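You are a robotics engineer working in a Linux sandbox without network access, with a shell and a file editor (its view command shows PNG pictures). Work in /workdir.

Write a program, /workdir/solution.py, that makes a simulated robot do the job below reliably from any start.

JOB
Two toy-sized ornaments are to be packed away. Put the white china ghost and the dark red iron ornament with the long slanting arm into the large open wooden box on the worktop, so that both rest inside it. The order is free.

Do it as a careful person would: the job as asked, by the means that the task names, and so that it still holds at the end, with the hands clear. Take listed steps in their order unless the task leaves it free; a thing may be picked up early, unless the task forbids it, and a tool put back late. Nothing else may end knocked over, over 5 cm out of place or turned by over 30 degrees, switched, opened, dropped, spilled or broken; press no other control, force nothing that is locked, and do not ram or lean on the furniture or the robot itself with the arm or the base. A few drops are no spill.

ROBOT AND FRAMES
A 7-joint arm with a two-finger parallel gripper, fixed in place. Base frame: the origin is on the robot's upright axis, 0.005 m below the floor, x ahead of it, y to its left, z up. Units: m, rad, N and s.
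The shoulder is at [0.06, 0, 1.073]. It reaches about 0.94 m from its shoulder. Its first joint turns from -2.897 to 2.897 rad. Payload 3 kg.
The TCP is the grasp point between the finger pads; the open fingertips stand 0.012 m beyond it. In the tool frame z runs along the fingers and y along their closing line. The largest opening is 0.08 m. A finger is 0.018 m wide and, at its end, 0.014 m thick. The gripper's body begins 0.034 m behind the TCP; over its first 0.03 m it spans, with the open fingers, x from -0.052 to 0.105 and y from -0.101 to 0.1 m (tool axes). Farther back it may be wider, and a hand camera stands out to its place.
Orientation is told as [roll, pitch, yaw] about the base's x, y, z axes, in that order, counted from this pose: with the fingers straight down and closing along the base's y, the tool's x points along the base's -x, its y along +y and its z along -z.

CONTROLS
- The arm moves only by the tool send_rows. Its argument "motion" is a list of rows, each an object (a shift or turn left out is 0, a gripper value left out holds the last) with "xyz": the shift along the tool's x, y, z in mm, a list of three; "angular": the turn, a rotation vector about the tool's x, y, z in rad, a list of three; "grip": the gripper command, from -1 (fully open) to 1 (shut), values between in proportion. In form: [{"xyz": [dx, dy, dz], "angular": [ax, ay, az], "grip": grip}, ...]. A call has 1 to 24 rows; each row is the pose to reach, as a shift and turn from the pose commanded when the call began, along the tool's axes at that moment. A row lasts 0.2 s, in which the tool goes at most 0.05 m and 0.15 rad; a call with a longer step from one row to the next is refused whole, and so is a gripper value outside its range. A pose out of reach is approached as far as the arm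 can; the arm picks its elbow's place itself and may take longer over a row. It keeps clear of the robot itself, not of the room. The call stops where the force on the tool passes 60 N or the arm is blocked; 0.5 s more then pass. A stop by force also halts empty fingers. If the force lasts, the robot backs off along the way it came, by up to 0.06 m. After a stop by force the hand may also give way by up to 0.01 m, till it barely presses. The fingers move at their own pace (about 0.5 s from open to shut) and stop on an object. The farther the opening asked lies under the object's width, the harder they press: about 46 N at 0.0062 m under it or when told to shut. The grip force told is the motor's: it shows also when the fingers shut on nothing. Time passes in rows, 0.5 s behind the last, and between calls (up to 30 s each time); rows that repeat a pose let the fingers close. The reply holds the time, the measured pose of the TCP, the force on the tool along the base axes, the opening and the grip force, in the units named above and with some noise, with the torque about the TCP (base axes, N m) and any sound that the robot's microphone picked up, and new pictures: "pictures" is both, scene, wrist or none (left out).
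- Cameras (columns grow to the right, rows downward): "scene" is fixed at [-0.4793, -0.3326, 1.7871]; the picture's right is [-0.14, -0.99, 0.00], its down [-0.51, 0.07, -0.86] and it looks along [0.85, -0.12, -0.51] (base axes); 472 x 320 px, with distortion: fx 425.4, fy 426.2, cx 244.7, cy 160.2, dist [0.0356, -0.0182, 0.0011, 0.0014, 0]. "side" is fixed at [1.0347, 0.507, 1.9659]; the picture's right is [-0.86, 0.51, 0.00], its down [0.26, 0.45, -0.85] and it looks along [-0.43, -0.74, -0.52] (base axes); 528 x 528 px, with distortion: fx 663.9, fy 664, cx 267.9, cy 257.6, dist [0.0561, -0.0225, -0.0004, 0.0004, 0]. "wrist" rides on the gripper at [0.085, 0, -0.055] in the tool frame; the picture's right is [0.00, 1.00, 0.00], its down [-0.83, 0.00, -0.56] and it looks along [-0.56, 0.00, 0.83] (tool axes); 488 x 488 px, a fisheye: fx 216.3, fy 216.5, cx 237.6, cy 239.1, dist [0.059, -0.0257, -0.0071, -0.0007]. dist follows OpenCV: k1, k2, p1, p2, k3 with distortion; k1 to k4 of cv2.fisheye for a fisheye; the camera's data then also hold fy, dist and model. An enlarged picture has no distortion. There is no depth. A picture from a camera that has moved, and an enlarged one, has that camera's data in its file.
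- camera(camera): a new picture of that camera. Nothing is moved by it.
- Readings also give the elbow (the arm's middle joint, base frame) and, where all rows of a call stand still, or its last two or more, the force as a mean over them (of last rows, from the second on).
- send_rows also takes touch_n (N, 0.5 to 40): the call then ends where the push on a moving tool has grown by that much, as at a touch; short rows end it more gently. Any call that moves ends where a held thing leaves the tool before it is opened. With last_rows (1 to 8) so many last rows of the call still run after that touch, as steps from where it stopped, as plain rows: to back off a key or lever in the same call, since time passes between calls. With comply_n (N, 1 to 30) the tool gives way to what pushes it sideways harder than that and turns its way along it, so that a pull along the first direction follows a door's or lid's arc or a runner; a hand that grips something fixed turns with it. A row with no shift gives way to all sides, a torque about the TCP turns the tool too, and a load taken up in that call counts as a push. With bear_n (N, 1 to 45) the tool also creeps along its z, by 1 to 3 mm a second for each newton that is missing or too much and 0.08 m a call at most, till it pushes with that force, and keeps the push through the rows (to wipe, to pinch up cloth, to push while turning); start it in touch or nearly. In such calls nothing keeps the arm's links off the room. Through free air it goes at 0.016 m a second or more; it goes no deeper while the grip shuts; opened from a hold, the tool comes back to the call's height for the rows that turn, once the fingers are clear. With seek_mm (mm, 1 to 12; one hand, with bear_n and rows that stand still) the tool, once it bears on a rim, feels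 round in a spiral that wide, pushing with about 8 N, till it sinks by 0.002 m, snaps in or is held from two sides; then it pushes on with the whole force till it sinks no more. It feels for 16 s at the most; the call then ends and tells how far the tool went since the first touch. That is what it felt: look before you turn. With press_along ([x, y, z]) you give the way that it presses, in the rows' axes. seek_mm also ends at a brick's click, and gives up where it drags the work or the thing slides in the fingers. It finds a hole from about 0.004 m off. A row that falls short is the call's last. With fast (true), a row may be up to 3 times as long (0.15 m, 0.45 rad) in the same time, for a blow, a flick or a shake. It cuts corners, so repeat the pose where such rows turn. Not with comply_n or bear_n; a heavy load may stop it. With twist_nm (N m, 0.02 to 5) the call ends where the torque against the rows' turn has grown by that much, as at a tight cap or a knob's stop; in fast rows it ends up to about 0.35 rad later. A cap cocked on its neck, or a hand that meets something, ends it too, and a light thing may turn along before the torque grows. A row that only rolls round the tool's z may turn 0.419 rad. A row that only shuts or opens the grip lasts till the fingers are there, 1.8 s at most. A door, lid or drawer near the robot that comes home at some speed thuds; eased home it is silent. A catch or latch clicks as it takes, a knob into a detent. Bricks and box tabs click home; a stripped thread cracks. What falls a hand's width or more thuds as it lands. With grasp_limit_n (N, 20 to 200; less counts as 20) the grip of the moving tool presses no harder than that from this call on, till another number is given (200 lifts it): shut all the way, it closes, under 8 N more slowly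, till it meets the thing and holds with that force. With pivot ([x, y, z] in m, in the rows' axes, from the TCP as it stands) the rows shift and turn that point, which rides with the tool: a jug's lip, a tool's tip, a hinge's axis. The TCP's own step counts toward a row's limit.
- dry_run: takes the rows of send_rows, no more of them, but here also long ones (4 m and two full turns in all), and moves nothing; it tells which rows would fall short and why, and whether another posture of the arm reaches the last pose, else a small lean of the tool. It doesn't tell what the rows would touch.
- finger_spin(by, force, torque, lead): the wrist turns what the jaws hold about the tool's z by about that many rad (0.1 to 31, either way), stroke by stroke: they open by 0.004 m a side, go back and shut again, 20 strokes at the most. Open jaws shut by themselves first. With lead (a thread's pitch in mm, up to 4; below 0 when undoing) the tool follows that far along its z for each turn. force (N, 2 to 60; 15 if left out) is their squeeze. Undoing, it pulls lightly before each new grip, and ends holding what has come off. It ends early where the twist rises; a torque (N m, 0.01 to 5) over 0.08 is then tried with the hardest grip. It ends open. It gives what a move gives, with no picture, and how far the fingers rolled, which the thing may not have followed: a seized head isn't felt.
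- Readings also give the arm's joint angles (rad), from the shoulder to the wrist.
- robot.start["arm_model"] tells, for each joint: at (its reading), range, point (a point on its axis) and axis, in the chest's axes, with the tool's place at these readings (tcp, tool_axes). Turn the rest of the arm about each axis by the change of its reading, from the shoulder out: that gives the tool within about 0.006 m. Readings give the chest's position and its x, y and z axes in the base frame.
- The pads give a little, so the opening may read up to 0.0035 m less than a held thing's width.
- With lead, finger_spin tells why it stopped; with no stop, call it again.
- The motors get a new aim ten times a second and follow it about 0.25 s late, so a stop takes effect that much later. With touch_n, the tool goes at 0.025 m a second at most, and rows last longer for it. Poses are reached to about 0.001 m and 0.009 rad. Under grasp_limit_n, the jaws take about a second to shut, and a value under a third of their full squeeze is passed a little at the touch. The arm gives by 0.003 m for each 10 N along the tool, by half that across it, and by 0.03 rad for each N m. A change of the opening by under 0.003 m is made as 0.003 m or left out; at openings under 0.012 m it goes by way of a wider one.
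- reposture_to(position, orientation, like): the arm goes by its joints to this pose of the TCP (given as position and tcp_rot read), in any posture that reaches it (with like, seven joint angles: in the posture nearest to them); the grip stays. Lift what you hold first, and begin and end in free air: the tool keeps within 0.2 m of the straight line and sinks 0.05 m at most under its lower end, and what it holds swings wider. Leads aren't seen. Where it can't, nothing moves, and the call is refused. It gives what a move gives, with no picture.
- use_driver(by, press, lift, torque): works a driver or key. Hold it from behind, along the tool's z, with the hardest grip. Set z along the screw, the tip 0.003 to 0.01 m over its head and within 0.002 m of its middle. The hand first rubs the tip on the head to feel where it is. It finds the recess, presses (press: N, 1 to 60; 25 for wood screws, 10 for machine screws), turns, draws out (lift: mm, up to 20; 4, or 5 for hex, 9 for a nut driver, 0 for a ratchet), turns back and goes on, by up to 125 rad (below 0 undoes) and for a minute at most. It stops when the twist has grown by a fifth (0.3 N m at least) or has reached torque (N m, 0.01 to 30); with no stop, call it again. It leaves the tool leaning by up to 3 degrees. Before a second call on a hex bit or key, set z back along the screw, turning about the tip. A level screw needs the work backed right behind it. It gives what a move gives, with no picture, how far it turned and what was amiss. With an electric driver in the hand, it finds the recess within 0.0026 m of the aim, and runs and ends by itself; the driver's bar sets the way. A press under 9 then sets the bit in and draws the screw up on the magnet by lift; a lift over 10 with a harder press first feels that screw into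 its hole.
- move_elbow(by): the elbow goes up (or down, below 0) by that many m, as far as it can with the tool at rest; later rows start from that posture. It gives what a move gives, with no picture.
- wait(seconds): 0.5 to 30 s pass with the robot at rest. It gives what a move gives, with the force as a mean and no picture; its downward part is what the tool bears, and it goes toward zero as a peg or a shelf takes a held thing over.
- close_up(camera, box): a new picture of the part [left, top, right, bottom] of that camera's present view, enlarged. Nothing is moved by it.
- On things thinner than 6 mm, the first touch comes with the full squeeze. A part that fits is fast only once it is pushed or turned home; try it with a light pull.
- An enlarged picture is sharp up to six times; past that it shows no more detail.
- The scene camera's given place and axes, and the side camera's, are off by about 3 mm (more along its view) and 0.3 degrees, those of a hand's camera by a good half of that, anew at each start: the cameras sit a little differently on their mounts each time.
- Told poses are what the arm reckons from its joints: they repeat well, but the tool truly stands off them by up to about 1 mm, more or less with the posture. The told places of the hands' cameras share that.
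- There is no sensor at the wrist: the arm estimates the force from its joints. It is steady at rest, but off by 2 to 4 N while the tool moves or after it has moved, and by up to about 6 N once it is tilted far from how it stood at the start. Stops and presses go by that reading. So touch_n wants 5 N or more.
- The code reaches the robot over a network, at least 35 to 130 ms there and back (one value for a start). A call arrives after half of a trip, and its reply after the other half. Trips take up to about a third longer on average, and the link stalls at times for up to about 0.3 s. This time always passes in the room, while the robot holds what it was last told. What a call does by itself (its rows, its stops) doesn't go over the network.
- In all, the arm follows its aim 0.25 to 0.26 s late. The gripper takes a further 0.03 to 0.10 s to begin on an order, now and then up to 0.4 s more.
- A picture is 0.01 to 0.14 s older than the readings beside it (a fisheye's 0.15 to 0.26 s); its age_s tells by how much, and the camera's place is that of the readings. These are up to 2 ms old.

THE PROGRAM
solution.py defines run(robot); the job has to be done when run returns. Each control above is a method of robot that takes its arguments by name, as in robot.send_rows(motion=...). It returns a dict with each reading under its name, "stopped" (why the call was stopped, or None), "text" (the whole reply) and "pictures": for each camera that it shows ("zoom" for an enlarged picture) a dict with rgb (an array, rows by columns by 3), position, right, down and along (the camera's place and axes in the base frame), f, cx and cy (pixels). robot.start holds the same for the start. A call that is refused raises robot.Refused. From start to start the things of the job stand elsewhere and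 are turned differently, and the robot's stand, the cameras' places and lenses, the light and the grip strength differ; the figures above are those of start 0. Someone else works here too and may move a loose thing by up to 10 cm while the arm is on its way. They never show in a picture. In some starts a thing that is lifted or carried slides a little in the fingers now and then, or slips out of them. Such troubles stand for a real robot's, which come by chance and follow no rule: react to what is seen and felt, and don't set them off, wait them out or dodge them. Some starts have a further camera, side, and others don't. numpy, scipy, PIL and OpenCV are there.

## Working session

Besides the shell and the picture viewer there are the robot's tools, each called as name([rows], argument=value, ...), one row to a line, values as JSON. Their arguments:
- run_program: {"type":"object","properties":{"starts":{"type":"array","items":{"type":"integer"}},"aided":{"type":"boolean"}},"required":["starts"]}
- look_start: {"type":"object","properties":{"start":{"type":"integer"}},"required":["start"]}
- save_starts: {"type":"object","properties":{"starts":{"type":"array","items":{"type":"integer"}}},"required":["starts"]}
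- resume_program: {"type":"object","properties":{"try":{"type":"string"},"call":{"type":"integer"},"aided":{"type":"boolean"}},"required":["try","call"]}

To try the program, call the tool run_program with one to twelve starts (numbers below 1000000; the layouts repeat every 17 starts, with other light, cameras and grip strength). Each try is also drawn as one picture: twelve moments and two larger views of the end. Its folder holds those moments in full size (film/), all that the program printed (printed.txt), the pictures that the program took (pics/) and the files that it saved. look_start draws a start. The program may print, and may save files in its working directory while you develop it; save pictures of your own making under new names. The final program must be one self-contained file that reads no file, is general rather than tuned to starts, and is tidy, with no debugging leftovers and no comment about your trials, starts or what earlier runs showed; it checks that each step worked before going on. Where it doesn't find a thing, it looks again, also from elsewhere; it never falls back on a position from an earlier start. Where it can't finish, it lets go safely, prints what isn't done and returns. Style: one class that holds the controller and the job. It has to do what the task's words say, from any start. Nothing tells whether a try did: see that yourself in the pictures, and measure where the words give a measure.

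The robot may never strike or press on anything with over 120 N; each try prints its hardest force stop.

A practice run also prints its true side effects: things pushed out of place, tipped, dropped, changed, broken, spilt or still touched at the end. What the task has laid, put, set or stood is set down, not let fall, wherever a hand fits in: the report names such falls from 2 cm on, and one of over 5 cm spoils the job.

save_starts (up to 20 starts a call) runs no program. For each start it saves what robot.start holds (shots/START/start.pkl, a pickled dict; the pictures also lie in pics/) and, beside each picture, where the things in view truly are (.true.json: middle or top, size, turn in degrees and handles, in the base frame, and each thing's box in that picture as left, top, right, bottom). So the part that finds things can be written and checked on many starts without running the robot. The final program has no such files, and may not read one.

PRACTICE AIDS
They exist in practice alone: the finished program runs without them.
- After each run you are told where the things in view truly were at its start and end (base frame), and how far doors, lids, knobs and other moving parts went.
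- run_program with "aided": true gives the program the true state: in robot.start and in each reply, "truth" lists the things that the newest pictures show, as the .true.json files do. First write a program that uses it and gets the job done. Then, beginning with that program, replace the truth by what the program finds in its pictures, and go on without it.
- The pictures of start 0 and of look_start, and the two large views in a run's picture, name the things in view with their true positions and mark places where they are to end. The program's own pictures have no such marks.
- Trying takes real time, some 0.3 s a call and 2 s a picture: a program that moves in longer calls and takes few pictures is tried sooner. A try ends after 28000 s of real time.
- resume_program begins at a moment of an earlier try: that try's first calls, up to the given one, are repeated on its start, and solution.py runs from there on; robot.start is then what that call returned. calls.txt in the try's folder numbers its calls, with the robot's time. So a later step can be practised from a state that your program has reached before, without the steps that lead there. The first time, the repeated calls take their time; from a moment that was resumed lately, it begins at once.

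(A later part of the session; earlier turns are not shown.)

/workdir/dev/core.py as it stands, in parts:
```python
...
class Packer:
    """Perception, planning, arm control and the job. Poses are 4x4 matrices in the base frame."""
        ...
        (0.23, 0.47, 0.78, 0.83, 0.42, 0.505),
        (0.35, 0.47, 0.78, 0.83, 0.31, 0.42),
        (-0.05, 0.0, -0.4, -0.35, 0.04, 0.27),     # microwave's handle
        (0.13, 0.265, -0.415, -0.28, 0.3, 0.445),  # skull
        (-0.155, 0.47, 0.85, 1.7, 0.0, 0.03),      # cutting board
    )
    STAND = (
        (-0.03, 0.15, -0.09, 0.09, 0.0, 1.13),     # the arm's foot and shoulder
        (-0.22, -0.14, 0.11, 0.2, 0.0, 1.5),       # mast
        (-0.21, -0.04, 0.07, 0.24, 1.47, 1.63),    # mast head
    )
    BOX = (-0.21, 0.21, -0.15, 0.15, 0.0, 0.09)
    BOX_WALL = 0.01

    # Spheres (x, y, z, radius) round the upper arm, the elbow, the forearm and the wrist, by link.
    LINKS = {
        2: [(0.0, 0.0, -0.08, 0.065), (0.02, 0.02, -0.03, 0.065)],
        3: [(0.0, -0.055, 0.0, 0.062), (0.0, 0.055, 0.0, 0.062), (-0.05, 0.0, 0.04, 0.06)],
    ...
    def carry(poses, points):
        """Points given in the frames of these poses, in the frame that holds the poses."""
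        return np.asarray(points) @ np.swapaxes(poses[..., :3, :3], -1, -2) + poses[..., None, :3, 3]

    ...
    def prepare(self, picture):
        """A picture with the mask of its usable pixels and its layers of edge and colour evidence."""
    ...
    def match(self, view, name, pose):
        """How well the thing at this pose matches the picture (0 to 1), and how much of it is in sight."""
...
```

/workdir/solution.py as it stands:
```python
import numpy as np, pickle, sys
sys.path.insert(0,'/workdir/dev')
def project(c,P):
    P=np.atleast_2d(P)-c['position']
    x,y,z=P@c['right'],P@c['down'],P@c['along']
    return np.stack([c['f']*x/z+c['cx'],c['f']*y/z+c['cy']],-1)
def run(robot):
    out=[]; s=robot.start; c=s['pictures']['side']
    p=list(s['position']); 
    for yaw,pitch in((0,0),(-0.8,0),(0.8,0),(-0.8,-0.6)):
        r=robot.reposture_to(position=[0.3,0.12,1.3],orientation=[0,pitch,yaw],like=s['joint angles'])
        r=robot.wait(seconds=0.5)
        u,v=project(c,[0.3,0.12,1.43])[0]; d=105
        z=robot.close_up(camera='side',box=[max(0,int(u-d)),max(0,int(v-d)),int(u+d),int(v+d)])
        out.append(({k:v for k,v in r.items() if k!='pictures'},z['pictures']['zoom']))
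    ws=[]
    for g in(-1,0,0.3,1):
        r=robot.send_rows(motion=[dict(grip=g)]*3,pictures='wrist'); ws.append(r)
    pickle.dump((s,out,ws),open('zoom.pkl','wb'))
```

```bash
cd /workdir/dev; python3 - <<'E'
s=open('core.py').read()
s=s.replace("(-0.22, -0.14, 0.11, 0.2, 0.0, 1.5),       # mast","(-0.195, -0.135, 0.138, 0.198, 0.0, 1.5),  # mast")
s=s.replace("(-0.21, -0.04, 0.07, 0.24, 1.47, 1.63),    # mast head","(-0.2, -0.08, 0.1, 0.29, 1.5, 1.6),        # mast head")
open('core.py','w').write(s)
E
cat > debug_tail.py <<'E'


class Debug(Packer):
    def __init__(self, robot):
        self.log = open("log.txt", "w"); self.rec = []; self.truth = None; self.n = 0
        Packer.__init__(self, robot)
    def say(self, *a):
        print(*a, file=self.log, flush=True)
    def command(self, control, **a):
        self.n += 1
        try:
            return Packer.command(self, control, **a)
        except RuntimeError as e:
            self.say("   !!", e); raise
        finally:
            s = self.state
            extra = [l for l in s["text"].split("\n") if not l.startswith(("time", "position", "tcp_rot", "force", "wrist_t", "width", "grasp_f", "joint", "elbow", "chest"))]
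            dq = np.abs(np.array(a["like"]) - s["joint angles"]).max().round(3) if "like" in a else ""
            self.say(f"{s['time']:.1f}", getattr(control, "__name__", "?")[:9], len(a.get("motion", "")) or "", a.get("touch_n", ""), np.round(s["position"], 3).tolist(), "F", s["force"], "w", s["width"], s["grasp_force"], dq, s["stopped"] or "", *extra)
    def hand_view(self):
        self.command(self.robot.wait, seconds=0.5)
        r = self.robot.camera(camera="wrist"); self.truth = r.get("truth")
        self.view = self.prepare(r["pictures"]["wrist"])
        self.rec.append(dict(pic=r["pictures"]["wrist"], state={k: v for k, v in self.state.items() if k not in ("pictures", "truth")}, truth=self.truth,
                             before=dict(self.things), box0=self.box, held=self.held, hold0=self.hold))
        return self.view
    def update_things(self, view):
        Packer.update_things(self, view)
        if not self.rec or view is not self.view: return
        self.rec[-1].update(things=dict(self.things), box=self.box.copy(), kitchen=self.kitchen, hold=self.hold)
        out = []
        for key, name in (("antique", "iron"), ("china", "ghost"), ("fruit", None)):
            p = self.things[name] if name else self.box
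            t = [t for t in self.truth or [] if t["name"].startswith(key)]
            o = f"{name or 'box'}"
            if p is None: o += " None"
            else:
                if name: o += " q%.2f v%.1f" % self.match(view, name, p)
                if t:
                    c = self.carry(p, [{"iron": (0.0085, 0, 0.054), "ghost": (0, 0, 0.065), None: (0, 0, 0.045)}[name]])[0]
                    o += f" e{np.round((c - t[0]['centre']) * 1000).astype(int).tolist()} tilt {np.degrees(np.arccos(min(1,p[2, 2]))):.0f}/{t[0].get('tilt')}"
            out.append(o)
        self.say(f"  LOOK {len(self.rec) - 1}:", " | ".join(out))
    def pick(self, name):
        self.say("PICK", name); Packer.pick(self, name)
    def put(self, name):
        self.say("PUT", name); Packer.put(self, name)


def run(robot):
    import pickle
    p = Debug(robot)
    try:
        p.run()
    finally:
        pickle.dump((robot.start, p.rec), open("rec.pkl", "wb"))
E
cat > build.sh <<'E'
cd /workdir/dev; if [ "$1" = clean ]; then cp core.py ../solution.py; else cat core.py debug_tail.py > ../solution.py; fi; python3 -m py_compile ../solution.py; rm -rf ../__pycache__
E
bash build.sh
```

```text
(no output)
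```

run_program(starts=[4], aided=true)

```text
start 4: the program ran to its end; ended at 63 s after 45 calls; force stops 0; side effects: none; picture: runs/007_start4/film.png
truly, at the start (base frame, m): china ghost ornament middle [0.724, -0.185, 1.282], turned -5.0 degrees; fruit crate middle [0.663, 0.388, 0.956], turned 22.0 degrees; antique stirrer ornament middle [0.591, 0.054, 0.965], turned -116.0 degrees
truly, at the end (base frame, m): china ghost ornament middle [0.724, -0.185, 1.282], turned -5.0 degrees; fruit crate middle [0.663, 0.388, 0.956], turned 22.0 degrees; antique stirrer ornament middle [0.578, 0.357, 0.974], turned -130.0 degrees; baking cupboard right drawer middle [0.509, 0.495, 0.767], slid to 0.064 (shut 0.0, open 0.36); rolling pin middle [0.564, 0.601, 0.772], turned 6.0 degrees; cutlery chest top drawer middle [0.619, 0.063, 0.767], slid to 0.0 (shut 0.0, open 0.36)
truly, parts that move: cutlery chest top drawer slides from 0 (shut) to 360 (open) mm: 0 at the start, 0 to 0 on the way, 0 at the end; microwave door turns from 0 (shut) to 100 (open) degrees: 0 at the start, 0 to 0 on the way, 0 at the end; cutlery chest second drawer slides from 0 (shut) to 360 (open) mm: 0 at the start, 0 to 0 on the way, 0 at the end; baking cupboard right drawer slides from 0 (shut) to 360 (open) mm: 64 at the start, 64 to 64 on the way, 64 at the end
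the iron slipped out of the fingers; trying again
no clear grasp of the ghost; trying again
no clear grasp of the ghost; trying again
no clear grasp of the ghost; trying again
no clear grasp of the ghost; trying again
no clear grasp of the ghost; trying again
no clear grasp of the ghost; trying again
no clear grasp of the ghost; trying again
no clear grasp of the ghost; trying again
no clear grasp of the ghost; trying again
no clear grasp of the ghost; trying again
no clear grasp of the ghost; trying again
no clear grasp of the ghost; trying again
no clear grasp of the ghost; trying again
no clear grasp of the ghost; trying again
Not done: ghost
```

```bash
cd /workdir; cat runs/007_start4/log.txt | cut -c1-220 | head -120; ls runs/007_start4 runs/007_start4/pics; wc -l dev/core.py dev/debug_tail.py
```

```text
4.3 call   [0.394, 0.15, 1.399] F [-2.2, -1.7, 1.2] w 0.08 0.0 0.013 
5.3 call   [0.445, 0.149, 1.35] F [-1.2, -1.8, 0.9] w 0.08 0.1 0.008 
6.4 call   [0.484, 0.154, 1.3] F [0.4, -1.4, 2.1] w 0.08 0.1 0.002 
7.5 call   [0.484, 0.154, 1.3] F [0.4, -1.5, 2.0] w 0.08 0.0   mean force: [0.4, -1.48, 1.99]
  LOOK 0: iron q0.80 v1.0 e[3, -2, -1] tilt 0/0 | ghost q0.00 v0.0 e[164, -425, -346] tilt 99/0 | box e[-2, 1, -1] tilt 0/0
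PICK iron
10.2 call   [0.534, 0.124, 1.234] F [-0.3, -0.6, 0.1] w 0.08 0.1 0.005 
11.3 call   [0.571, 0.091, 1.162] F [-1.7, -2.8, 0.4] w 0.08 0.0 0.008 
12.3 call   [0.594, 0.055, 1.085] F [-0.8, -3.1, 2.1] w 0.08 0.1 0.011 
13.3 call   [0.594, 0.055, 1.086] F [-1.1, -2.6, 1.3] w 0.08 0.0   mean force: [-1.09, -2.62, 1.53]
  LOOK 1: iron q0.87 v1.0 e[0, 1, -1] tilt 0/0 | ghost q0.00 v0.0 e[164, -425, -346] tilt 99/0 | box e[-2, 1, -1] tilt 0/0
14.8 call 3  [0.592, 0.056, 1.055] F [-0.2, -2.8, 2.4] w 0.08 0.1  
17.7 call 12 10 [0.594, 0.054, 0.996] F [-0.9, -2.9, 2.0] w 0.08 0.1  
18.7 call   [0.594, 0.054, 0.996] F [-1.3, -3.5, 2.4] w 0.08 0.1   mean force: [-1.37, -3.57, 2.37]
  LOOK 2: iron q0.79 v1.0 e[1, 0, -1] tilt 0/0 | ghost q0.00 v0.0 e[164, -425, -346] tilt 99/0 | box e[-2, 1, -1] tilt 0/0
21.0 call 5  [0.593, 0.054, 0.996] F [0.7, -2.5, 1.7] w 0.0269 66.9   mean force: [-1.52, -2.27, 1.93]
   !! the iron slipped out of the fingers
22.5 call 5  [0.594, 0.054, 1.041] F [0.6, -1.3, -0.5] w 0.0 51.0  stopped in row 5: the held thing left the tool; the commanded pose is now the measured one stopped in row 5: the held thing left the tool; the commanded 
23.6 call 1  [0.594, 0.054, 1.041] F [0.6, -1.3, -0.3] w 0.0794 0.0   mean force: [0.6, -1.28, -0.35]
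24.9 call   [0.602, 0.036, 1.093] F [-0.4, -0.2, -1.1] w 0.0794 0.0 0.005 
26.1 call   [0.607, 0.024, 1.152] F [-0.9, -2.2, 0.3] w 0.0794 0.1 0.007 
27.2 call   [0.605, 0.018, 1.22] F [-0.7, -0.9, -2.3] w 0.0794 0.1 0.014 
28.3 call   [0.605, 0.019, 1.22] F [0.0, -1.3, -0.6] w 0.0794 0.1   mean force: [-0.13, -1.23, -0.79]
  LOOK 3: iron q0.75 v1.0 e[-1, 3, -1] tilt 0/0 | ghost q0.00 v0.0 e[164, -425, -346] tilt 99/0 | box e[0, 2, -1] tilt 0/0
PICK iron
31.5 call   [0.608, 0.028, 1.171] F [0.9, -2.6, -1.2] w 0.0794 0.0 0.008 
32.7 call   [0.608, 0.037, 1.126] F [-1.3, -2.0, 0.6] w 0.0794 0.0 0.005 
33.9 call   [0.607, 0.045, 1.084] F [-1.9, -1.0, -0.5] w 0.0794 0.0 0.006 
35.0 call   [0.607, 0.046, 1.084] F [-1.0, -1.9, 0.2] w 0.0794 0.2   mean force: [-1.01, -1.84, 0.12]
  LOOK 4: iron q0.83 v1.0 e[-1, 1, -1] tilt 0/0 | ghost q0.00 v0.0 e[164, -425, -346] tilt 99/0 | box e[0, 2, -1] tilt 0/0
36.4 call 3  [0.602, 0.047, 1.055] F [-1.1, -1.5, 1.0] w 0.0794 0.1  
39.6 call 13 10 [0.591, 0.054, 0.996] F [-0.4, -1.3, -0.7] w 0.0794 0.1  
40.6 call   [0.591, 0.054, 0.996] F [-0.4, -1.4, -0.6] w 0.0794 0.1   mean force: [-0.37, -1.32, -0.61]
  LOOK 5: iron q0.83 v0.9 e[-1, 2, -1] tilt 0/0 | ghost q0.00 v0.0 e[164, -425, -346] tilt 99/0 | box e[0, 2, -1] tilt 0/0
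43.0 call 5  [0.591, 0.054, 0.996] F [0.3, -1.5, -0.8] w 0.0269 66.5   mean force: [-0.05, -1.54, -0.75]
44.5 call 5  [0.591, 0.053, 1.04] F [-1.1, -2.1, -7.7] w 0.0269 67.2  
PUT iron
46.1 call   [0.512, 0.071, 1.122] F [0.0, -1.2, -8.0] w 0.0269 67.2 0.028 
48.1 call   [0.57, 0.225, 1.135] F [-1.6, -2.4, -6.7] w 0.0269 66.7 0.016 
49.2 call   [0.578, 0.356, 1.116] F [1.4, -2.4, -6.6] w 0.0269 66.7 0.005 
50.3 call   [0.579, 0.355, 1.116] F [1.0, -2.2, -7.3] w 0.0269 67.4   mean force: [1.01, -2.33, -7.22]
  LOOK 6: iron q0.79 v0.8 e[-1, 2, -2] tilt 0/0 | ghost q0.00 v0.0 e[164, -425, -346] tilt 99/0 | box e[-1, 1, -1] tilt 0/0
51.4 call 1  [0.578, 0.356, 1.116] F [0.0, -2.2, -5.2] w 0.0269 67.4  
54.3 call 8  [0.579, 0.356, 1.031] F [-0.8, -1.5, -6.7] w 0.0269 67.4  
58.0 call 20 5 [0.578, 0.357, 1.005] F [-1.4, -1.3, -4.2] w 0.0269 66.8  stopped in row 16: the force on the tool changed by as much as was asked; the commanded pose now lies on the row's line, as far along as the tool g
59.6 call 3  [0.578, 0.357, 1.005] F [-1.2, -1.1, -0.3] w 0.08 0.1   mean force: [-1.37, -1.4, -0.57]
61.7 call 8  [0.591, 0.344, 1.093] F [-1.0, -2.3, -0.4] w 0.08 0.0  
62.8 call   [0.591, 0.344, 1.093] F [-1.0, -2.3, -0.2] w 0.08 0.0   mean force: [-1.05, -2.32, -0.25]
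  LOOK 7: iron q0.79 v1.0 e[-1, 2, 0] tilt 0/0 | ghost q0.00 v0.0 e[164, -425, -346] tilt 99/0 | box e[0, 2, -1] tilt 0/0
PICK ghost
PICK ghost
PICK ghost
PICK ghost
PICK ghost
PICK ghost
PICK ghost
PICK ghost
PICK ghost
PICK ghost
PICK ghost
PICK ghost
PICK ghost
PICK ghost
runs/007_start4:
calls.txt
film
film.png
log.txt
pics
printed.txt
rec.pkl
solution.py

runs/007_start4/pics:
000_scene.json
000_scene.png
000_side.json
000_side.png
000_wrist.json
000_wrist.png
006_wrist.json
006_wrist.png
012_wrist.json
012_wrist.png
017_wrist.json
017_wrist.png
026_wrist.json
026_wrist.png
032_wrist.json
032_wrist.png
037_wrist.json
037_wrist.png
045_wrist.json
045_wrist.png
054_wrist.json
054_wrist.png
 1050 dev/core.py
   56 dev/debug_tail.py
 1106 total
```

```bash
cd /workdir; sed -n 1,420p dev/core.py
```

```text
"""Pack the china ghost and the iron ornament into the open wooden box.

Shape models of the furniture, the box and the two ornaments are fitted to the
pictures. Grasps, set-downs and the ways between them are then chosen with a
sphere model of the arm, and every step is checked by sight or by feel.
"""
import itertools

import cv2
import numpy as np
from scipy.spatial import ConvexHull
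from scipy.spatial.transform import Rotation


class Packer:
    """Perception, planning, arm control and the job. Poses are 4x4 matrices in the base frame."""

    # Blocks are (x0, x1, y0, y1, z0, z1). The kitchen's frame lies on the worktop at the
    # microwave's front left corner, with x towards the wall; its pose is found in the pictures.
    WORKTOP_HEIGHT = 0.91  # a standard kitchen's; only seeds the search
    WORKTOP = (-0.155, 0.47, -0.565, 1.7, -0.04, 0.0)
    MICROWAVE = (0.0, 0.38, -0.515, 0.0, 0.0, 0.3)
    SHELF = (0.175, 0.47, -0.16, 1.7, 0.505, 0.545)
    TRAY = (0.025, 0.185, -0.22, -0.02, 0.3, 0.33)
    TRAY_WALL = 0.006
    KEEP_OUT = (
        (-1.5, 0.47, -1.5, 2.0, -1.0, 0.0),        # all under the worktop's level
        (0.47, 1.0, -1.5, 2.0, -1.0, 2.0),         # wall
        (0.175, 0.47, -0.16, 1.7, 0.545, 1.5),     # what stands on the shelf
        (0.15, 0.47, -1.5, -0.16, 0.52, 1.5),      # wine rack
        (0.07, 0.2, 0.12, 0.36, 0.56, 1.5),        # hanging plant
        (0.23, 0.47, -0.08, -0.04, 0.42, 0.505),   # shelf brackets
        (0.35, 0.47, -0.08, -0.04, 0.31, 0.42),
        (0.23, 0.47, 0.78, 0.83, 0.42, 0.505),
        (0.35, 0.47, 0.78, 0.83, 0.31, 0.42),
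        (-0.05, 0.0, -0.4, -0.35, 0.04, 0.27),     # microwave's handle
        (0.13, 0.265, -0.415, -0.28, 0.3, 0.445),  # skull
        (-0.155, 0.47, 0.85, 1.7, 0.0, 0.03),      # cutting board
    )
    STAND = (
        (-0.03, 0.15, -0.09, 0.09, 0.0, 1.13),     # the arm's foot and shoulder
        (-0.195, -0.135, 0.138, 0.198, 0.0, 1.5),  # mast
        (-0.2, -0.08, 0.1, 0.29, 1.5, 1.6),        # mast head
    )
    BOX = (-0.21, 0.21, -0.15, 0.15, 0.0, 0.09)
    BOX_WALL = 0.01

    # Spheres (x, y, z, radius) round the upper arm, the elbow, the forearm and the wrist, by link.
    LINKS = {
        2: [(0.0, 0.0, -0.08, 0.065), (0.02, 0.02, -0.03, 0.065)],
        3: [(0.0, -0.055, 0.0, 0.062), (0.0, 0.055, 0.0, 0.062), (-0.05, 0.0, 0.04, 0.06)],
        4: [(0.0, 0.0, -0.29, 0.06), (0.0, 0.01, -0.23, 0.06), (0.0, 0.05, -0.18, 0.045),
            (0.0, 0.075, -0.125, 0.042), (0.0, 0.08, -0.065, 0.045), (0.0, 0.075, 0.0, 0.057),
            (0.0, 0.005, 0.0, 0.06)],
    }
    FINGERS_DOWN = np.diag([-1.0, 1.0, -1.0])
    CAMERA = np.array([0.085, 0.0, -0.055])
    SIGHT_LINE = np.array([-0.44, 0.0, 0.898])  # from the hand's camera, passing clear of the fingers
    MAX_OPENING = 0.08
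    EMPTY = 0.005
    ROW_TIME = 0.2

    STANDOFF, LIFT, HOVER = 0.09, 0.045, 0.11
    ROOMY, TOO_TIGHT, UNFIT = 0.035, 0.004, 100.0
    GOOD_EDGES, ENOUGH_IN_SIGHT, FAIR_MATCH, SURE_MATCH = 0.25, 0.5, 0.55, 0.78
    MAX_STEPS = 16

    def __init__(self, robot):
        self.robot = robot
        self.state = robot.start
        self.random = np.random.default_rng(0)
        self.build_arm(robot.start["arm_model"], robot.start["chest position"])
        self.shapes = {"iron": self.iron_shape(), "ghost": self.ghost_shape()}
        for shape in self.shapes.values():
            shape["rests"] = self.resting_poses(shape)
        self.kitchen = self.box = None
        self.things = dict.fromkeys(self.shapes)
        self.lifted = dict.fromkeys(self.shapes, False)
        self.held = self.hold = self.attitude = None
        self.looked = []

    # ------------------------------------------------------------------ geometry

    @staticmethod
    def pose(position=(0.0, 0.0, 0.0), turn=np.eye(3)):
        position, turn = np.asarray(position, float), np.asarray(turn, float)
        poses = np.zeros(np.broadcast_shapes(position.shape[:-1], turn.shape[:-2]) + (4, 4))
        poses[..., :3, :3], poses[..., :3, 3], poses[..., 3, 3] = turn, position, 1.0
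        return poses

    @staticmethod
    def turn(vectors):
        vectors = np.asarray(vectors, float)
        return Rotation.from_rotvec(vectors.reshape(-1, 3)).as_matrix().reshape(vectors.shape + (3,))

    @classmethod
    def level_pose(cls, values):
        """Poses from rows of (x, y, z, yaw)."""
        values = np.asarray(values, float)
        return cls.pose(values[..., :3], cls.turn(values[..., 3:] * [0, 0, 1]))

    @staticmethod
    def carry(poses, points):
        """Points given in the frames of these poses, in the frame that holds the poses."""
        return np.asarray(points) @ np.swapaxes(poses[..., :3, :3], -1, -2) + poses[..., None, :3, 3]

    @staticmethod
    def unit(vectors):
        return vectors / (np.linalg.norm(vectors, axis=-1, keepdims=True) + 1e-12)

    @staticmethod
    def grid(*axes):
        return np.stack(np.meshgrid(*axes, indexing="ij"), -1).reshape(-1, len(axes)).astype(float)

    @staticmethod
    def hollow(block, wall):
        """The floor and the four walls of an open box."""
        x0, x1, y0, y1, z0, z1 = block
        return [(x0, x1, y0, y1, z0, z0 + wall),
                (x0, x0 + wall, y0, y1, z0, z1), (x1 - wall, x1, y0, y1, z0, z1),
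                (x0, x1, y0, y0 + wall, z0, z1), (x0, x1, y1 - wall, y1, z0, z1)]

    @classmethod
    def edges(cls, block, spacing):
        """Points along the edges of a block, each followed by its edge's direction."""
        rows = []
        for a, b in itertools.combinations(cls.grid(block[0:2], block[2:4], block[4:6]), 2):
            if np.count_nonzero(a != b) == 1:
                count = max(2, round(np.linalg.norm(b - a) / spacing))
                rows += [np.r_[a + (b - a) * (i + 0.5) / count, cls.unit(b - a)] for i in range(count)]
        return np.array(rows)

    @classmethod
    def climb(cls, score, values, steps, halvings):
        """Pattern search for the values with the highest score; score takes rows of values."""
        values, steps = np.array(values, float), np.array(steps, float)
        pattern = cls.grid(*[(0, -1, 1) if step else (0,) for step in steps])
        for _ in range(8 * halvings):
            trials = values + pattern * steps
            scores = score(trials)
            best = int(np.argmax(scores))
            values = trials[best]
            if best == 0:
                steps, halvings = steps / 2, halvings - 1
                if not halvings:
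                    break
        return values, scores[best]

    @classmethod
    def hidden(cls, eye, points, solids, slack=0.008):
        """Whether the line of sight from the eye to each point passes through a solid."""
        blocked = np.zeros(np.broadcast_shapes(np.shape(eye), points.shape)[:-1], bool)
        for frame, blocks in solids:
            start = (eye - frame[:3, 3]) @ frame[:3, :3]
            ray = (points - eye) @ frame[:3, :3] + 1e-9
            reach = 1 - slack / np.linalg.norm(ray, axis=-1)
            for block in np.asarray(blocks):
                low, high = (block[0:6:2] - start) / ray, (block[1:6:2] - start) / ray
                enter, leave = np.minimum(low, high).max(-1), np.maximum(low, high).min(-1)
                blocked |= (enter < leave) & (leave > 0) & (enter < reach)
        return blocked

    def furniture(self):
        return [self.WORKTOP, self.MICROWAVE, self.SHELF] + self.hollow(self.TRAY, self.TRAY_WALL)

    def tool(self):
        turn = Rotation.from_euler("xyz", self.state["tcp_rot"]).as_matrix() @ self.FINGERS_DOWN
        return self.pose(self.state["position"], turn)

    # ------------------------------------------------------------------ pictures

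    @staticmethod
    def project(view, points):
        offset = points - view["position"]
        x, y, z = offset @ view["right"], offset @ view["down"], offset @ view["along"]
        k = view.get("dist", np.zeros(5))
        if view.get("model") == "fisheye":
            radius = np.hypot(x, y) + 1e-9
            angle = np.minimum(np.arctan2(radius, z), 1.5)
            a2 = angle * angle
            scale = angle * (1 + a2 * (k[0] + a2 * (k[1] + a2 * (k[2] + a2 * k[3])))) / radius
            x, y = x * scale, y * scale
        else:
            x, y = x / np.maximum(z, 1e-3), y / np.maximum(z, 1e-3)
            r2 = np.minimum(x * x + y * y, 2.0)
            scale = 1 + r2 * (k[0] + r2 * k[1])
            x, y = (x * scale + 2 * k[2] * x * y + k[3] * (r2 + 2 * x * x),
                    y * scale + 2 * k[3] * x * y + k[2] * (r2 + 2 * y * y))
        return np.stack([view["f"] * x + view["cx"], view.get("fy", view["f"]) * y + view["cy"]], -1)

    @staticmethod
    def sample(layer, pixels):
        """The layer's values at these pixels, zero outside of the picture."""
        flat = pixels.reshape(-1, 2).astype(np.float32)
        rows = np.resize(flat, (len(flat) // 1024 + 1, 1024, 2))
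        values = cv2.remap(layer, np.clip(rows, -9, 9999), None, cv2.INTER_LINEAR)
        return values.reshape((-1,) + layer.shape[2:])[:len(flat)].reshape(pixels.shape[:-1] + layer.shape[2:])

    def fisheye_rays(self, view):
        height, width = view["rgb"].shape[:2]
        row, column = np.mgrid[:height, :width]
        x, y = (column - view["cx"]) / view["f"], (row - view["cy"]) / view["fy"]
        radius = np.hypot(x, y) + 1e-9
        angles, k = np.linspace(0, 1.3, 200), view["dist"]
        angle = np.interp(radius, angles * np.polyval(np.r_[k[::-1], 1], angles ** 2), angles)
        local = np.stack([x * np.sin(angle) / radius, y * np.sin(angle) / radius, np.cos(angle)], -1)
        return local @ np.array([view["right"], view["down"], view["along"]]), radius

    def prepare(self, picture):
        """A picture with the mask of its usable pixels and its layers of edge and colour evidence."""
        view = dict(picture)
        colour = cv2.GaussianBlur(view["rgb"].astype(np.float32), (0, 0), 0.8)
        usable = np.ones(colour.shape[:2], bool)
        if view.get("model") == "fisheye":
            view["rays"], radius = self.fisheye_rays(view)
            gap = self.state["width"] / 2
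            hand = [(-0.03, 0.024, -0.11, 0.11, -0.1, -0.033)]
            for side in (-1, 1):
                hand += [(-0.011, 0.011, *sorted((side * (gap - 0.002), side * (gap + 0.016))), -0.015, 0.014),
                         (-0.013, 0.013, *sorted((side * gap, side * (gap + 0.029))), -0.04, -0.009)]
            usable = (radius < 1.1) & ~self.hidden(view["position"], view["position"] + view["rays"],
                                                   [(self.tool(), hand)])
        view["usable"] = usable
        red, green, blue = np.moveaxis(colour, -1, 0)
        soft = lambda value, scale: np.clip(value / scale, -1, 1)
        view["wood"] = usable * np.minimum.reduce([soft(red - 1.4 * blue, 20), soft(red - 0.95 * green, 10),
                                                   soft(red - 80, 20)])
        view["wall"] = usable * soft(green - 1.15 * red - 5, 10)
        view["dark"] = usable * soft(85 - colour.max(-1), 25)
        view["iron"] = usable * np.minimum.reduce([soft(0.34 * (red - blue) - (green - blue), 3),
                                                   soft(0.66 * red - green - 3, 4), soft(red - green - 14, 6),
                                                   soft(100 - green, 10)])
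        view["ghost"] = usable * np.minimum(soft(colour.min(-1) - 0.62 * colour.max(-1), 12),
                                            soft(colour.min(-1) - 75, 20))

        tone = np.log(colour + 20)
        dx, dy = cv2.Sobel(tone, cv2.CV_32F, 1, 0) / 8, cv2.Sobel(tone, cv2.CV_32F, 0, 1) / 8
        edge = np.stack([(dx * dx - dy * dy).sum(-1), (2 * dx * dy).sum(-1)], -1)
        energy = (dx * dx + dy * dy).sum(-1, keepdims=True)
        edge *= np.sqrt(energy) / (np.sqrt(energy) + 0.04) / (energy + 1e-9)
        edge *= cv2.erode(usable.astype(np.uint8), np.ones((5, 5), np.uint8))[..., None]
        view["edges"] = [cv2.GaussianBlur(edge, (0, 0), sigma) * sigma ** 0.5 for sigma in (0.7, 2.5)]
        return view

    def edge_support(self, view, poses, wire, coarse):
        """For each pose and each point of a wire model: how well the picture has that edge there."""
        pixels = self.project(view, self.carry(poses, wire[:, :3]))
        along = self.unit(self.project(view, self.carry(poses, wire[:, :3] + 0.005 * wire[:, 3:])) - pixels)
        edge = self.sample(view["edges"][coarse], pixels)
        x, y = along[..., 0], along[..., 1]
        return edge[..., 0] * (y * y - x * x) - edge[..., 1] * 2 * x * y

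    def in_sight(self, view, points, solids):
        usable = self.sample(view["usable"].astype(np.float32), self.project(view, points)) > 0.99
        return usable & ~self.hidden(view["position"], points, solids)

    def fit_wire(self, views, frame, wire, blocks, others, lift):
        """Refine a level pose by the edges in sight; gives it with its mean edge support."""
        for coarse, step in ((1, 0.012), (0, 0.003)):
            solids = others + [(frame, blocks)]
            seen = [wire[self.in_sight(view, self.carry(frame, wire[:, :3]), solids)] for view in views]

            def score(values):
                poses = frame @ self.level_pose(values)
                return sum(self.edge_support(view, poses, part, coarse).sum(-1) for view, part in zip(views, seen))

            values, total = self.climb(score, np.zeros(4), (step, step, lift * step, 2 * step), 3)
            frame = frame @ self.level_pose(values)
        return frame, total / max(sum(map(len, seen)), len(wire) / 4)

    # ------------------------------------------------------------------ finding the kitchen and the box

    def guess_kitchen(self, views):
        """Likely poses of the kitchen, by where wood, wall and the black microwave show."""
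        probes = [
            ("wood", 1.0, np.r_[self.grid(np.arange(-0.12, 0.45, 0.11), np.arange(0.05, 1.1, 0.15), 0),
                                self.grid((-0.12, -0.05), np.arange(-0.5, 0, 0.1), 0)]),
            ("wood", -0.7, self.grid((-0.21, -0.28), np.arange(-0.5, 1.1, 0.1), 0)),
            ("wall", 0.7, self.grid(0.47, np.arange(0.1, 1.1, 0.12), (0.06, 0.25))),
            ("dark", 1.0, self.grid((0.04, 0.2, 0.34), np.arange(-0.46, 0, 0.14), (0.04, 0.25))),
        ]

        def score(values):
            poses = np.linalg.inv(self.level_pose(values))
            return sum(weight * self.sample(view[layer], self.project(view, self.carry(poses, points))).mean(-1)
                       for view in views for layer, weight, points in probes)

        stands = self.grid(np.arange(-0.85, -0.2, 0.07), np.arange(-0.6, 1.1, 0.07), -self.WORKTOP_HEIGHT,
                           np.radians(np.arange(0, 360, 8)))
        best = stands[np.argsort(-score(stands))[:4]]
        return [np.linalg.inv(self.level_pose(self.climb(score, values, (0.03, 0.03, 0, 0.06), 3)[0]))
                for values in best]

    def fit_kitchen(self, views, guesses):
        microwave = (*self.MICROWAVE[:4], 0.012, 0.297)
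        wire = np.concatenate([self.edges(self.WORKTOP, 0.04), self.edges(self.SHELF, 0.06),
                               self.edges(microwave, 0.015), self.edges(self.TRAY, 0.02)])
        wire = wire[(wire[:, 1] < 1.0) & (wire[:, 2] >= 0)]
        return max((self.fit_wire(views, guess, wire, self.furniture(), [], 0.5) for guess in guesses),
                   key=lambda fit: fit[1])

    def guess_box(self, views):
        """Likely poses of the box anywhere on the worktop, by the edges of its rim."""
        rim = self.edges(self.BOX, 0.035)
        rim = rim[rim[:, 2] == self.BOX[5]]
        places = self.grid(np.arange(-0.1, 0.36, 0.015), np.arange(0.12, 1.0, 0.015), 0,
                           np.radians(np.arange(0, 180, 5)))
        poses = self.kitchen @ self.level_pose(places)
        scores = sum(self.edge_support(view, poses, rim, 1).mean(-1) for view in views)
        guesses = []
        for _ in range(6):
            best = np.argmax(scores)
            guesses.append(poses[best])
            scores[(np.abs(places - places[best]) < (0.04, 0.04, 1, 0.2)).all(-1)] = -np.inf
        return guesses

    def fit_box(self, views, guesses):
        x0, x1, y0, y1, z0, z1 = self.BOX
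        wall = self.BOX_WALL
        inner = self.edges((x0 + wall, x1 - wall, y0 + wall, y1 - wall, z0 + wall, z1), 0.015)
        wire = np.r_[self.edges(self.BOX, 0.015), inner]
        others = [(self.kitchen, self.furniture())]
        return max((self.fit_wire(views, guess, wire, self.hollow(self.BOX, wall), others, 0) for guess in guesses),
                   key=lambda fit: fit[1])

    # ------------------------------------------------------------------ the ornaments

    @classmethod
    def tube(cls, start, end, first_radius, last_radius, sides=12):
        """Corners of a tapered tube whose axis lies in the x-z plane."""
        across = np.array([0.0, 1.0, 0.0])
        other = np.cross(cls.unit(np.subtract(end, start)), across)
        angles = np.arange(sides) * 2 * np.pi / sides
        ring = np.outer(np.cos(angles), across) + np.outer(np.sin(angles), other)
        return np.r_[start + first_radius * ring, end + last_radius * ring]

    @classmethod
    def iron_shape(cls):
        """Plate, post, slanting arm and ring. Handles are (middle, axis, width, cost)."""
        tail, tip = np.array([-0.049, 0, 0.0825]), np.array([0.111, 0, 0.0935])
        arm = [(tail + (tip - tail) * t, 0.0148 - 0.005 * t) for t in np.linspace(0, 1, 9)]
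        ring = [np.array([-0.0487 + 0.0417 * np.cos(a), 0, 0.0567 + 0.0417 * np.sin(a)])
                for a in np.linspace(0, 2 * np.pi, 13)]
        parts = [cls.grid((-0.049, 0, 0.049), (-0.035, 0, 0.035), (0, 0.007)),
                 cls.tube((0, 0, 0.005), (0, 0, 0.072), 0.011, 0.011)]
        parts += [cls.tube(a, b, ra, rb) for (a, ra), (b, rb) in zip(arm[:-1:2], arm[2::2])]
        parts += [cls.tube(a, b, 0.004, 0.004, 6) for a, b in zip(ring, ring[1:])]
        spheres = np.r_[[(*point, radius) for point, radius in arm], [(*point, 0.006) for point in ring[4:11]],
                        cls.grid(0, 0, (0.02, 0.04, 0.06), 0.012),
                        cls.grid((-0.044, 0, 0.044), (-0.03, 0, 0.03), 0.005, 0.007)]
        axis = cls.unit(tip - tail)
        handles = [((0.006, 0, 0.086), axis, 0.026, 0.0), ((0.024, 0, 0.0875), axis, 0.025, 1.5),
                   ((-0.014, 0, 0.085), axis, 0.027, 1.5), ((0.002, 0, 0.048), (0, 0, 1), 0.022, 2.0)]
        return dict(parts=parts, spheres=spheres, handles=handles, middle=np.array([0.005, 0, 0.05]),
                    radius=0.125, round=False)

    @classmethod
    def ghost_shape(cls):
        """A round head on a flaring skirt. Handles are (middle, axis, width, cost)."""
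        profile = [(0, 0.035), (0.04, 0.032), (0.07, 0.026), (0.088, 0.0212), (0.11, 0.0205),
                   (0.122, 0.015), (0.13, 0.004)]
        parts = [cls.tube((0, 0, a), (0, 0, b), ra, rb, 20) for (a, ra), (b, rb) in zip(profile, profile[1:])]
        hem = cls.tube((0, 0, 0.01), (0, 0, 0.02), 0.026, 0.026, 6)[:6]
        spheres = np.r_[[(0, 0, 0.033, 0.034), (0, 0, 0.06, 0.028), (0, 0, 0.085, 0.023), (0, 0, 0.109, 0.021)],
                        np.c_[hem, np.full(6, 0.01)]]
        handles = [((0, 0, 0.102), (0, 0, 1), 0.041, 0.0), ((0, 0, 0.088), (0, 0, 1), 0.043, 0.5),
                   ((0, 0, 0.065), (0, 0, 1), 0.054, 1.0)]
        return dict(parts=parts, spheres=spheres, handles=handles, middle=np.array([0, 0, 0.05]),
                    radius=0.09, round=True)

    @classmethod
    def resting_poses(cls, shape):
        """The ways a shape can rest on a level surface, upright first, with its middle over the origin."""
        corners = np.concatenate(shape["parts"]) - shape["middle"]
        hull = ConvexHull(corners)
        downs = [np.array([0.0, 0.0, -1.0])]
        for facet, (*normal, offset) in sorted(zip(hull.simplices, hull.equations), key=lambda item: -item[1][3]):
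            normal = np.array(normal)
            stable = np.linalg.lstsq(corners[facet].T, -offset * normal, rcond=None)[0].min() > -1e-6
            alike = [abs(normal[2] - down[2]) < 0.3 if shape["round"] else normal @ down > 0.95 for down in downs]
            if stable and -offset < 0.051 and not any(alike):
                downs.append(normal)
        turns = [Rotation.align_vectors([[0, 0, -1]], [down])[0].as_matrix() for down in downs]
        return np.array([cls.pose((0, 0, (corners @ down).max()) - turn @ shape["middle"], turn)
                         for down, turn in zip(downs, turns)])

    def middle(self, name, pose):
        return self.carry(pose, self.shapes[name]["middle"][None])[..., 0, :]

    def corners(self, name, pose):
        return self.carry(pose, np.concatenate(self.shapes[name]["parts"]))

    def support_height(self, points):
        """The height of the surface under each of these points."""
        heights = np.full(len(points), self.kitchen[2, 3])
        tops = [(self.kitchen, self.MICROWAVE, self.MICROWAVE[5]),
                (self.kitchen, self.TRAY, self.TRAY[4] + self.TRAY_WALL), (self.box, self.BOX, self.BOX_WALL)]
        for frame, block, top in tops:
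            x, y, _ = self.carry(np.linalg.inv(frame), points).T
            heights[(x > block[0]) & (x < block[1]) & (y > block[2]) & (y < block[3])] = frame[2, 3] + top
        return heights

    def screens(self, name=None):
        """The solids that can hide the named thing."""
        solids = [(self.kitchen, self.furniture()), (self.box, self.hollow(self.BOX, self.BOX_WALL))]
        for other, pose in self.things.items():
            if other != name and pose is not None:
                spheres = self.shapes[other]["spheres"]
                solids.append((pose, np.repeat(spheres[:, :3], 2, 1) + 0.9 * spheres[:, 3:] * ([-1, 1] * 3)))
        return solids

    def silhouette(self, view, name, pose, window):
        parts = self.shapes[name]["parts"]
        pixels = self.project(view, self.corners(name, pose)) - (window[1].start, window[0].start)
        pixels = np.round(16 * pixels).astype(np.int32)
        mask = np.zeros(view["usable"][window].shape, np.uint8)
        first = 0
        for part in parts:
            cv2.fillConvexPoly(mask, cv2.convexHull(pixels[first:first + len(part)]), 1, cv2.LINE_8, 4)
            first += len(part)
```

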